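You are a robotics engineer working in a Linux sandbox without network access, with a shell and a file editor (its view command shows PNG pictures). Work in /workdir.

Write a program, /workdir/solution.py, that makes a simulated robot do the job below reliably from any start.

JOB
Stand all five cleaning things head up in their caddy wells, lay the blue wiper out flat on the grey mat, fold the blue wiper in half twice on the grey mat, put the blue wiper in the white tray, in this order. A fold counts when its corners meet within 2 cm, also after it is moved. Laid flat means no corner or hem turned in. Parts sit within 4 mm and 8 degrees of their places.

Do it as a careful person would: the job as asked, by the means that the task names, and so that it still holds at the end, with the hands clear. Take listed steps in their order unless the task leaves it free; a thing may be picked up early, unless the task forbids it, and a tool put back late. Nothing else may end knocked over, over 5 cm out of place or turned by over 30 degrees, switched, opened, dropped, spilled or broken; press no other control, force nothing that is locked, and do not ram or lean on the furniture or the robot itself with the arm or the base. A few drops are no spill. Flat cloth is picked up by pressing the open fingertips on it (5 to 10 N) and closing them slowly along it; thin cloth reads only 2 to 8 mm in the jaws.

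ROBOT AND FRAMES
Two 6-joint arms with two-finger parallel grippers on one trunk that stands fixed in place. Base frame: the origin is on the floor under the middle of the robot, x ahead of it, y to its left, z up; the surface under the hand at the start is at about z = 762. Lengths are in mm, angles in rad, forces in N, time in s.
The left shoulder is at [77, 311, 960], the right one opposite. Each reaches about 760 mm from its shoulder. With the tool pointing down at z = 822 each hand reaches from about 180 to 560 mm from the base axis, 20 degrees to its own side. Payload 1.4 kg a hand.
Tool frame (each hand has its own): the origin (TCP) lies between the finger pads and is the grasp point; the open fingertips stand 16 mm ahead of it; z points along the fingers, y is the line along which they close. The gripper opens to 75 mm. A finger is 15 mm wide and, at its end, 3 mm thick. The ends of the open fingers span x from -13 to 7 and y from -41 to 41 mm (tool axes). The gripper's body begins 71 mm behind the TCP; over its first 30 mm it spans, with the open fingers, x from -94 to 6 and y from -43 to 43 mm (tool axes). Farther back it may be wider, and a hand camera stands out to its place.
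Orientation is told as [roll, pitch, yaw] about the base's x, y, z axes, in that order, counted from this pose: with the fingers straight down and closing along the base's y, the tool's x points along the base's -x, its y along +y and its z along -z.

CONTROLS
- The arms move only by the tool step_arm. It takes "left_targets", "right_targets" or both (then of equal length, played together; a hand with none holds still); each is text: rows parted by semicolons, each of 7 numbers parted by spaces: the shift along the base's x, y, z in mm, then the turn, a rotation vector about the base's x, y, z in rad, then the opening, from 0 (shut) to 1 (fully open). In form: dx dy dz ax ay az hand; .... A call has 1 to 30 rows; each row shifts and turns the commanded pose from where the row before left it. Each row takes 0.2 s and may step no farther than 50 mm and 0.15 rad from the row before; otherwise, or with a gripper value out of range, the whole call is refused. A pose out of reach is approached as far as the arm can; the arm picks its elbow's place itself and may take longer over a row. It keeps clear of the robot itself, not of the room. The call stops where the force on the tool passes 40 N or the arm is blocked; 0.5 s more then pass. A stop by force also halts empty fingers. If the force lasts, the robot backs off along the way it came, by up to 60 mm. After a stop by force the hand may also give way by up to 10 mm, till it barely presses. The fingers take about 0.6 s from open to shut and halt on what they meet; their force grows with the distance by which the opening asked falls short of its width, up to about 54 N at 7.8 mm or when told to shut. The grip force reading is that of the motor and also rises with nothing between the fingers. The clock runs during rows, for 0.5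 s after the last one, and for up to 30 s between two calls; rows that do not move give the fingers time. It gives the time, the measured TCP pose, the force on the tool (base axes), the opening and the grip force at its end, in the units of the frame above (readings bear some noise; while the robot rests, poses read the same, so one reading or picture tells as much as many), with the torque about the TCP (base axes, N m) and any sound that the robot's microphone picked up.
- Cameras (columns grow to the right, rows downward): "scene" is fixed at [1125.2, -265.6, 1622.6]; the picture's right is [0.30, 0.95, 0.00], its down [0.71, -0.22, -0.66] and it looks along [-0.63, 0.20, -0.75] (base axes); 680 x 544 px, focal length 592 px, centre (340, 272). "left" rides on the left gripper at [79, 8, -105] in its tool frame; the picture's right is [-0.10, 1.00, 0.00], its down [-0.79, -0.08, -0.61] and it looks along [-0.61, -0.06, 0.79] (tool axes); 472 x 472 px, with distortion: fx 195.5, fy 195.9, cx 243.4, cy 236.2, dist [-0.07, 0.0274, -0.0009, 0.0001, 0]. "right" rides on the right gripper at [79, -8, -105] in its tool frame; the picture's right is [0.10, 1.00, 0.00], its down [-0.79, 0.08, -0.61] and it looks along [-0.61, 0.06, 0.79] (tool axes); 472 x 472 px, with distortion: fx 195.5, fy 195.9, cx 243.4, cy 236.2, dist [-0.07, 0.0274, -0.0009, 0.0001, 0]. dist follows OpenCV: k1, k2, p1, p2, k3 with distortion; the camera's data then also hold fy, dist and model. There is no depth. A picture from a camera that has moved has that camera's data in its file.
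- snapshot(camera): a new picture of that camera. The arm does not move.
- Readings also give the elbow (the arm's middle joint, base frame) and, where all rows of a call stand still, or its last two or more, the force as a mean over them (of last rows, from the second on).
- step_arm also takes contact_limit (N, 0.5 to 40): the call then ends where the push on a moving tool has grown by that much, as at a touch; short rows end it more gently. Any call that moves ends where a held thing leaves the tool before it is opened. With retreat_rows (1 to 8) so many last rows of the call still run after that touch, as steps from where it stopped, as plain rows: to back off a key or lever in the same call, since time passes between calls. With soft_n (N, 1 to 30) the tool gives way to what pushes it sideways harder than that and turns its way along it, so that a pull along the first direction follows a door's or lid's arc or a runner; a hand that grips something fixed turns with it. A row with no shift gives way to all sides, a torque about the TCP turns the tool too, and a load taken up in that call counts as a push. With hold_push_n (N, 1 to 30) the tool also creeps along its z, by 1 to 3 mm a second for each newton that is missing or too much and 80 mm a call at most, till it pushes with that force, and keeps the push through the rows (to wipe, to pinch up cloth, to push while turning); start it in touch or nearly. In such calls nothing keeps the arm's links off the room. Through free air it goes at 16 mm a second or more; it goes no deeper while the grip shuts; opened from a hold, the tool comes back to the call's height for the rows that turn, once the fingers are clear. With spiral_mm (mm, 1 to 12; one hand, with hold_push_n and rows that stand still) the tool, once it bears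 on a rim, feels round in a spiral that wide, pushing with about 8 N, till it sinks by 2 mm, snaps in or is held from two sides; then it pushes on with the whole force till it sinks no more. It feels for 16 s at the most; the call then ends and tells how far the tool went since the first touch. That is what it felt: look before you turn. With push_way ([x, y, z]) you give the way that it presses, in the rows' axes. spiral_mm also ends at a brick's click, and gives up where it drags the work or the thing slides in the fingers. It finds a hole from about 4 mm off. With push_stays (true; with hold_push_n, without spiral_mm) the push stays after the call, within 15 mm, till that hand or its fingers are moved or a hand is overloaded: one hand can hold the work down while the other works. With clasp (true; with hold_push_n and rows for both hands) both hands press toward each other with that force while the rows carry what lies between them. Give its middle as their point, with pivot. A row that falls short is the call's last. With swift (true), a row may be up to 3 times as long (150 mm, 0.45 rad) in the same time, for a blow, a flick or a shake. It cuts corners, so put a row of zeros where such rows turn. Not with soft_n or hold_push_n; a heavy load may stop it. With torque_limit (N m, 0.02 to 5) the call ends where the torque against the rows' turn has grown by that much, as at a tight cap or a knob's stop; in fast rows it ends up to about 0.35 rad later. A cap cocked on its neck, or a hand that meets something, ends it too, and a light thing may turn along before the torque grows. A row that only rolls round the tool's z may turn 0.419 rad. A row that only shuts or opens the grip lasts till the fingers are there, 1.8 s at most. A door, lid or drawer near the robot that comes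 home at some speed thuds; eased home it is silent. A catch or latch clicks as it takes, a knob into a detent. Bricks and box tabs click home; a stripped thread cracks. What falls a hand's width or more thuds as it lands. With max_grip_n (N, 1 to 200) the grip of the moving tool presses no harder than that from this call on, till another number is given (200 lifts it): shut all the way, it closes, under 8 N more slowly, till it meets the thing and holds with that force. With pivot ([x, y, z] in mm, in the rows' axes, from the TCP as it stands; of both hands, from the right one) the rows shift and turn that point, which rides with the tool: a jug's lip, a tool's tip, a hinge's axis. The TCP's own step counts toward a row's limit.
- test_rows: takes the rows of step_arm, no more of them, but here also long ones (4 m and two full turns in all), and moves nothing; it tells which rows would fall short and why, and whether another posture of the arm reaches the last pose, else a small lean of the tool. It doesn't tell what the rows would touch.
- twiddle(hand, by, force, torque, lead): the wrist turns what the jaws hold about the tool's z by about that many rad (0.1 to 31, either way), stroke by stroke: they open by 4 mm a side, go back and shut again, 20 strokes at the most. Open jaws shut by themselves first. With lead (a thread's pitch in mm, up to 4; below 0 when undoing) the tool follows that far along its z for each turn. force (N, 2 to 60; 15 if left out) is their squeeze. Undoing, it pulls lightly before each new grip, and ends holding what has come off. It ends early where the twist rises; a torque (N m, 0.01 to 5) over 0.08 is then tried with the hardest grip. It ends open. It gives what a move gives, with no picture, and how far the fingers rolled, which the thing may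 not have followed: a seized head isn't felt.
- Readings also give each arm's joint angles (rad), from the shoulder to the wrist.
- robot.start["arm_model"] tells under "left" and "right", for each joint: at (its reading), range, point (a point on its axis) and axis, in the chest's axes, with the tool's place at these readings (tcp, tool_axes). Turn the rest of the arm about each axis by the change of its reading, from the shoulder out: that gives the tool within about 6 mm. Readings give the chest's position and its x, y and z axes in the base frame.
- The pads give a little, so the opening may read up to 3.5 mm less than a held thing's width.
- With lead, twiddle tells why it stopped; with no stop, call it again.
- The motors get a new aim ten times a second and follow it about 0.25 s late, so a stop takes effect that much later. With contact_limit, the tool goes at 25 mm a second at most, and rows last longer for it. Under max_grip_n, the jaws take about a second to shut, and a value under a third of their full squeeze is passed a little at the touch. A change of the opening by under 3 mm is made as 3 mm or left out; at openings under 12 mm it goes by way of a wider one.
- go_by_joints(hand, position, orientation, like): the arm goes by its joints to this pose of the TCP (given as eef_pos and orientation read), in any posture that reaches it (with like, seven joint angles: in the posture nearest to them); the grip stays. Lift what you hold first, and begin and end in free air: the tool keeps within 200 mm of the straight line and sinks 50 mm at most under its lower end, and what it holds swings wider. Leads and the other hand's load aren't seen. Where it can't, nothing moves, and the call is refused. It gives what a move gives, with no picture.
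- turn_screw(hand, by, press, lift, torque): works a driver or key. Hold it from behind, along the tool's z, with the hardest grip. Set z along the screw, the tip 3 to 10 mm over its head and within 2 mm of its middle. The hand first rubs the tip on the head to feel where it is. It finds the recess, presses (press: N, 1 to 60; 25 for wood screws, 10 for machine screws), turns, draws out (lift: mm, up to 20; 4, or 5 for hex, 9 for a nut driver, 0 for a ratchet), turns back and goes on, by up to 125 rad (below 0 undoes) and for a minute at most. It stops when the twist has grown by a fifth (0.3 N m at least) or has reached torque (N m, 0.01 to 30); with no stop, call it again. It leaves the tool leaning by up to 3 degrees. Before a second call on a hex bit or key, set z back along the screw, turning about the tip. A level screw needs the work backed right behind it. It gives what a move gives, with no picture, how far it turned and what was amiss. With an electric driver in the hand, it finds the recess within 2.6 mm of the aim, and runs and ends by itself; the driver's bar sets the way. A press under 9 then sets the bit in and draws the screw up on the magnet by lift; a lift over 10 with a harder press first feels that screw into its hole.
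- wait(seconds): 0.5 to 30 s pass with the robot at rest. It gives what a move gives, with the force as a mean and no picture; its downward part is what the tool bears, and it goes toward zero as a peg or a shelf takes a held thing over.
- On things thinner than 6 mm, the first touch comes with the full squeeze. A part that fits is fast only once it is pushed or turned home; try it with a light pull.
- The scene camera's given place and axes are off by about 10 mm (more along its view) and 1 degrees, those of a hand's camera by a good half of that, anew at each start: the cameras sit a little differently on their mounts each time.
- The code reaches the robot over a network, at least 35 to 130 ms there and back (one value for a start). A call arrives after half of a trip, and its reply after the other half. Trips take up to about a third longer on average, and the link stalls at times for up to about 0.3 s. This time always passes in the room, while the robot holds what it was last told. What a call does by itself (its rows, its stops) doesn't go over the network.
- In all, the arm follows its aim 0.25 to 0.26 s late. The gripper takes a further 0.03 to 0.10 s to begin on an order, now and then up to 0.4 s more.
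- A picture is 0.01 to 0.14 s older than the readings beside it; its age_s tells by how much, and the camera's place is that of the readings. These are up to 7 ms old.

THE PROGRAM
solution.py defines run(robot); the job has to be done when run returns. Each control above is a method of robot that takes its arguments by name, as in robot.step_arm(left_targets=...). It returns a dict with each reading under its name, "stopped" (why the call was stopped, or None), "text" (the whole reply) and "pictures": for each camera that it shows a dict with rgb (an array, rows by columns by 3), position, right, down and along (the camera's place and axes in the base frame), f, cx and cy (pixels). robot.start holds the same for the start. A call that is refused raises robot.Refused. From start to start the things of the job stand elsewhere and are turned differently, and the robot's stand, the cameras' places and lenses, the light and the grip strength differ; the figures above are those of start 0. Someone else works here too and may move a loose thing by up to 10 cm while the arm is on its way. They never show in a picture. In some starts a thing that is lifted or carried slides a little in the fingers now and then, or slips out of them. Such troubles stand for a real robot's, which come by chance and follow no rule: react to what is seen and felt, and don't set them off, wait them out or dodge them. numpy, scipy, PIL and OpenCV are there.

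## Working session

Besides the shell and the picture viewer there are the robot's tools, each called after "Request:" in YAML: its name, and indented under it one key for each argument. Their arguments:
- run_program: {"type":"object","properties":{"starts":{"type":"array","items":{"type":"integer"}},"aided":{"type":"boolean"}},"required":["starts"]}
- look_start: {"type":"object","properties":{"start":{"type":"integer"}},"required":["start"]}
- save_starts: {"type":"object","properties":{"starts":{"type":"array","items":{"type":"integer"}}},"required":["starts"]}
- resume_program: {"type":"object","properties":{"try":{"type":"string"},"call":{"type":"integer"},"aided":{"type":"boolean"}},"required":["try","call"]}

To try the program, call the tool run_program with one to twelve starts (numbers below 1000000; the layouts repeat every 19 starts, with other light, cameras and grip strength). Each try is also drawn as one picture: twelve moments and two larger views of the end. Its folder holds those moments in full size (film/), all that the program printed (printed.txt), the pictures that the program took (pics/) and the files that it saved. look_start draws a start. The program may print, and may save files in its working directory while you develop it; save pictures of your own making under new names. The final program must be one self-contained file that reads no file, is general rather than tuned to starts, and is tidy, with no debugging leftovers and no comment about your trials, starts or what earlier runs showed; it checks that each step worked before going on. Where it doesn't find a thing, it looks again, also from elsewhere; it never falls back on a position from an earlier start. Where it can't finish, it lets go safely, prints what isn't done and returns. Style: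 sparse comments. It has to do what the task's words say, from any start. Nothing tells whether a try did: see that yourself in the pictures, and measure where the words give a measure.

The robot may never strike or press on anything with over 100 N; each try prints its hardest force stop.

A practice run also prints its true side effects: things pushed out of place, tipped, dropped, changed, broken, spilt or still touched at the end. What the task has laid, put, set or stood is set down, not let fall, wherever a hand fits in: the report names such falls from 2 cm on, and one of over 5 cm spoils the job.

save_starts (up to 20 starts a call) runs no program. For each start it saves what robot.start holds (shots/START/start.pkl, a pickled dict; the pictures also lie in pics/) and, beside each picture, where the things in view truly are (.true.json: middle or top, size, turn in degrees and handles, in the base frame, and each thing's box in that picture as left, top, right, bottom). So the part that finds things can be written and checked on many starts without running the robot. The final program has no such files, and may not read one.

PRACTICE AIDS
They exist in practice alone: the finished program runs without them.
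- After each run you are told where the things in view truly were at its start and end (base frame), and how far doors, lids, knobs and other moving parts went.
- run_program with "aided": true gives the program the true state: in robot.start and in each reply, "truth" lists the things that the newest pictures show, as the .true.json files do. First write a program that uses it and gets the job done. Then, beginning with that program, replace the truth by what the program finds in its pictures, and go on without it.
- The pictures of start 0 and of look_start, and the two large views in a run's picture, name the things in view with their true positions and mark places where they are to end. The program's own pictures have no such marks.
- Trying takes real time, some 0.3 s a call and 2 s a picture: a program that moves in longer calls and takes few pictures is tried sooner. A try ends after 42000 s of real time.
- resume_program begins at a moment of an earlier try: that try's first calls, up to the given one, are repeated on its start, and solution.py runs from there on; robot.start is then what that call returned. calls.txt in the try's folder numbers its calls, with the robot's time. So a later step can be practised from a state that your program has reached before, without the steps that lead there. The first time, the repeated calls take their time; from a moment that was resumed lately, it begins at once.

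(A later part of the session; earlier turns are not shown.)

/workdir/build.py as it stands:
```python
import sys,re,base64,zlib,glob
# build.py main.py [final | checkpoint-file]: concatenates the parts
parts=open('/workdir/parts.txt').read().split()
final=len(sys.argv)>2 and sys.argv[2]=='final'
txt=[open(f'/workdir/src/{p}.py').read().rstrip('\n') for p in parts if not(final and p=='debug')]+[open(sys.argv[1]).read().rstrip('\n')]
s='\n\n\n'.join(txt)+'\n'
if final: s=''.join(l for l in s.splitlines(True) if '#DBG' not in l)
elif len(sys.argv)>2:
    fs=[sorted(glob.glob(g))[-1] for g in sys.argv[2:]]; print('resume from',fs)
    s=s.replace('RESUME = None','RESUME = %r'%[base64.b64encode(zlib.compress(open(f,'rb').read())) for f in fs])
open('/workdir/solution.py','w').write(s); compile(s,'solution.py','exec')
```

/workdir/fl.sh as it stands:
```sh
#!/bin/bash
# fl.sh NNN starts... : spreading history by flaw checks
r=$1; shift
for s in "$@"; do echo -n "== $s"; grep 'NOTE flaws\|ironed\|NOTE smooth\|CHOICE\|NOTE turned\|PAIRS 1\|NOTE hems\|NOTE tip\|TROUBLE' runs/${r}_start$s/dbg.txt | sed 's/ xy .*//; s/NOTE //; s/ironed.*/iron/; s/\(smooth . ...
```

```bash
cd /workdir && ./fl.sh 139 178 181 183 2>&1 | cut -c1-1500
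```

```text
== 178 | !the left arm was stopped on its way | HANG#255 | L285 | hems [0.4, 4.8, 5.9] | hem [2 1] [3 2]
334 7 4 [7 2 3 3] [5 1 4 2] [3.6 3.4 3.3 3.5] true [5 5 3 3] | !SETBACK the arms were stopped with the blue wiper | hems [1.2, 8.1] | hem [2 1] [2 1] | HANG#392 | L233 | !the blue wiper hangs folded | HANG#420 | L295 | hems [1.3, 6.2, 10.4] | hem [0 1] [2 3]
513 8 6 [14 5 5 3] [16 5 4 1] [4.4 3.6 3.3 3.4] true [25 9 5 5] | iron
530 9 4 [15 6 4 4] [14 5 4 1] [4.5 3.6 3.3 3.3] true [25 9 5 4] | turned 1 40 | iron | turned 2 5 | hems [4.3, 6.8, 7.5] | hem [3 2] [55 2]
629 20 25 [5 34 2 2] [3 33 4 2] [3.4 4.5 3.3 3.2] true [5 55 3 5] | iron
646 20 26 [4 35 3 2] [5 35 4 1] [3.4 4.7 3.3 3.2] true [6 55 2 5] | !the fingers don't get hold of the blue wiper
696 28 24 [8 37 2 1] [7 32 5 1] [3.5 4.8 3.2 3.2] true [8 56 3 4] | hems [0.4, 4.5] | hem [1 0] [1 1]
731 32 34 [4 50 16 1] [6 51 4 1] [3.4 4 3.1 3.1] true [7 70 30 7] | HANG#731 | !the hands can't get at the blue wiper
752 35 35 [4 55 8 1] [5 53 3 0] [3.5 4.9 3.1 3 ] true [6 72 29 8] | hems [1.4] | hem [1 0] [3 2] | !there is no room for the right arm
763 33 34 [4 55 8 1] [5 52 3 1] [3.6 4.9 3.2 3.1] true [6 71 31 8] | hems [1.3] | hem [1 0] [2 2] | !there is no room for the right arm
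774 34 34 [4 56 7 0] [6 52 3 1] [3.6 4.9 3.2 3.1] true [6 71 31 8] | hems [1.4] | hem [1 0] [3 1] | !there is no room for the right arm
785 34 35 [4 56 7 0] [5 52 3 0] [3.5 5 3.1 3.1] true [6 72 30 8] | hems [1.3] | hem [1 0] [2 2] | !there is no room for the right arm
796 34 35 [4 55 8 1] [5 54 3 0] [3.6 5 3.1 3 ] true [6 73 30 8] | HANG#796 | !a move lies beyond the right arm's reach
810 34 35 [4 55 8 1] [6 53 3 1] [3.6 4.9 3.1 3.1] true [6 72 30 8] | hems [1.3] | hem [1 0] [3 1] | !there is no room for the right arm
821 34 34 [4 55 8 1] [5 52 3 0] [3.5 4.9 3.1 3.1] true [6 70 30 8] | hems [1.3] | hem [1 0] [2 2] | !there is no room for the right arm
832 32 34 [4 55 8 1] [5 52 3 0] [3.6 4.9 3.1 3.1] true [6 70 32 8] | hems [1.3] | hem [1 0] [3 2] | !there is no room for the right arm
843 33 34 [4 56 7 0] [5 52 3 0] [3.5 4.9 3.2 3.1] true [6 70 32 8] | hems [1.3] | hem [1 0] [3 2] | !there is no room for the right arm
854 34 35 [4 55 8 0] [6 54 3 0] [3.5 4.9 3.1 3 ] true [6 72 30 8] | HANG#854 | !a move lies beyond the right arm's reach
868 33 35 [4 55 8 1] [6 53 3 0] [3.6 4.9 3.1 3 ] true [6 72 31 8] | hems [1.3] | hem [1 0] [2 2] | !there is no room for the right arm
879 32 33 [4 55 8 1] [5 51 3 0] [3.5 4.9 3.2 3 ] true [6 71 31 8] | hems [1.4] | hem [1 0] [3 2] | !there is no room for the right arm
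890 33 33 [4 56 7 0] [6 51 3 1] [3.6 4.9 3.1 3.1] true [6 71 31 8] | hems [1.3] | hem [1 0] [3 2] | !there is no room for the right arm
901 33 35 [4 55 8 0] [5 53 3 1] [3.6 4.9 3.1 3.1] true [6 73 31 8] | hems [1.4] | hem [1 0] [3 2] | !there is no room for the right arm
912 35 35 [4 56 7 0] [5 54 3 0] [3.6 4.1 3.1 3.1] true [5 74 29 8] | HANG#912 | !the hands can't get at the blue wiper | HANG#926 | L288 | hems [3.0, 3.2, 5.8] | HANG#976 | L309 | hems [4.8, 4.9] | HANG#1019 | L293 | L306 | L275 | L299 | !the left hand doesn't catch the blue wiper | !LATE
== 181 | HANG#190 | L273 | hems [3.3, 4.1, 10.2] | HANG#233 | L245 | !the blue wiper hangs folded | HANG#262 | L298 | hems [7.4, 7.8, 9.4] | HANG#303 | L187 | !the blue wiper hangs folded | HANG#332 | L323 | hems [3.8, 4.5, 4.8] | HANG#373 | L221 | !the blue wiper hangs folded | HANG#402 | L321 | L328 | hems [3.2, 4.5, 7.2] | HANG#462 | L241 | !the blue wiper hangs folded | HANG#491 | L309 | hems [2.2, 9.3, 9.6] | hem [2 0] [8 3] | HANG#561 | L231 | !the blue wiper hangs folded | HANG#589 | L311 | hems [3.7, 7.8, 10.8] | HANG#632 | L306 | hems [2.6, 7.2, 9.3] | HANG#673 | L308 | hems [7.0, 10.6, 10.7] | HANG#714 | L255 | !there is no room to lay the blue wiper down | HANG#757 | L270 | hems [0.9, 3.9, 11.6] | hem [1 0] [8 13]
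836 11 9 [6 0 4 14] [4 4 2 20] [3.6 3.6 3.3 4.3] true [4 3 8 38] | smooth 1 3 18
857 8 10 [6 1 1 15] [2 6 1 23] [3.8 3.5 3.3 4.3] true [3 4 8 40] | iron
875 9 5 [6 2 2 8] [3 6 1 8] [3.8 3.5 3.3 3.1] true [3 4 8 21] | PAIRS 1 [12 11]
== 183 | HANG#221 | L305 | hems [0.5, 6.3, 11.5] | hem [2 1] [1 3]
315 18 10 [6 3 3 3] [4 4 2 2] [3.6 3.2 3.4 3.3] true [4 16 2 3] | smooth 1 3 15
337 15 8 [5 5 1 3] [3 5 1 1] [3.8 3.2 3.4 3.4] true [3 13 4 3] | PAIRS 1 [17 67] | !SETBACK the finger doesn't get under the blue wiper | HANG#381 | L327 | L327 | hems [1.1, 6.8, 10.2] | hem [2 3] [2 1]
481 12 23 [4 4 25 5] [3 4 27 3] [3.3 3.5 3.6 3.4] true [5 2 50 2] | smooth 0 2 15
502 11 17 [5 1 21 3] [3 2 23 2] [3.4 3.5 3.8 3.4] true [4 2 47 2] | iron
521 10 21 [3 1 25 2] [4 2 27 2] [3.3 3.5 3.9 3.4] true [4 2 51 2] | turned 1 25 | iron | turned 2 1 | hems [4.0, 4.7, 9.2] | hem [1 0] [34 1] | !the blue wiper isn't where it was seen | hems [4.5, 9.2] | HANG#575 | L265 | HANG#617 | !there is no room for the left arm | HANG#639 | L299 | hems [0.7, 5.4, 10.1] | hem [2 3] [2 2]
720 11 6 [3 1 1 2] [10 1 0 2] [4.2 3.6 3.4 3.2] true [20 4 4 2] | iron
739 9 6 [1 2 1 1] [7 1 0 1] [3.6 3.6 3.4 3.2] true [17 4 3 2] | PAIRS 1 [7 9] | !SETBACK the second fold came out askew | HANG#799 | L290 | hems [2.4, 6.7, 6.9] | hem [2 0] [1 4] | HANG#871 | L257 | !there is no room to carry the blue wiper | HANG#906 | L261 | hems [2.0, 5.9, 7.9] | hem [2 3] [2 2] | HANG#988 | L293 | L291 | L279 | !LATE
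```

```bash
cd /workdir && ls && wc -l src/*.py && cat m.sh
```

```text
an1.py
an2.py
an3.py
an4.py
an5.py
an6.py
an7.py
an8.py
b.sh
build.py
cal.pkl
cams.py
close.pkl
corners.pkl
cv.py
dev.py
e1.py
ed.py
exp_a.py
exp_c.py
exp_d.py
exp_e.py
exp_h.py
exp_i.py
exp_j.py
exp_k.py
exp_lib.py
exp_m.py
exp_p.py
exp_r.py
exp_s.py
exp_t.py
exp_u.py
exp_w.py
exp_x.py
exp_y.py
fake.py
fl.sh
fv.py
k1.py
k2.py
k3.py
k4.py
k5.py
l.sh
lay_all.py
lg.sh
lg2.sh
lt.py
lv.sh
lv2.py
m.sh
mont.py
oc.py
old
ov.py
ov.sh
p.sh
packets.pkl
packets2.pkl
parts.txt
pics
pv.py
runs
sa.py
sc.py
sd.py
sf.py
sh.py
shots
show.py
sight.pkl
solution.py
sp.py
sp.sh
sq.py
src
st.py
start0
sv.py
sv2.py
sv3.py
t_1.py
t_10.py
t_11.py
t_12.py
t_13.py
t_14.py
t_15.py
t_16.py
t_17.py
t_18.py
t_19.py
t_2.py
t_20.py
t_21.py
t_22.py
t_23.py
t_24.py
t_25.py
t_26.py
t_27.py
t_28.py
t_29.py
t_3.py
t_4.py
t_5.py
t_6.py
t_7.py
t_8.py
t_9.py
t_b.py
t_c.py
t_c2.py
t_d.py
t_e.py
t_f.py
t_h.py
t_k.py
t_l.py
t_m.py
t_p.py
t_q.py
t_r.py
t_s.py
t_u.py
tf.sh
trace.txt
tv.py
uv.py
v
v.py
zv.py
   148 src/arm.py
   116 src/cam.py
   618 src/cloth.py
   106 src/debug.py
    19 src/exp_b.py
     6 src/exp_v.py
    17 src/exp_z.py
   114 src/find.py
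   251 src/folds.py
    80 src/geom.py
    86 src/kin.py
    32 src/lab.py
    54 src/main.py
    38 src/models.py
   151 src/plan.py
   277 src/rig.py
   176 src/shape.py
    99 src/sheet.py
    54 src/space.py
   320 src/stow.py
  2762 total
#!/bin/bash
# m.sh [final | checkpoints...] builds the real program (dev build unless final)
python3 /workdir/build.py /workdir/src/main.py "$@"
```

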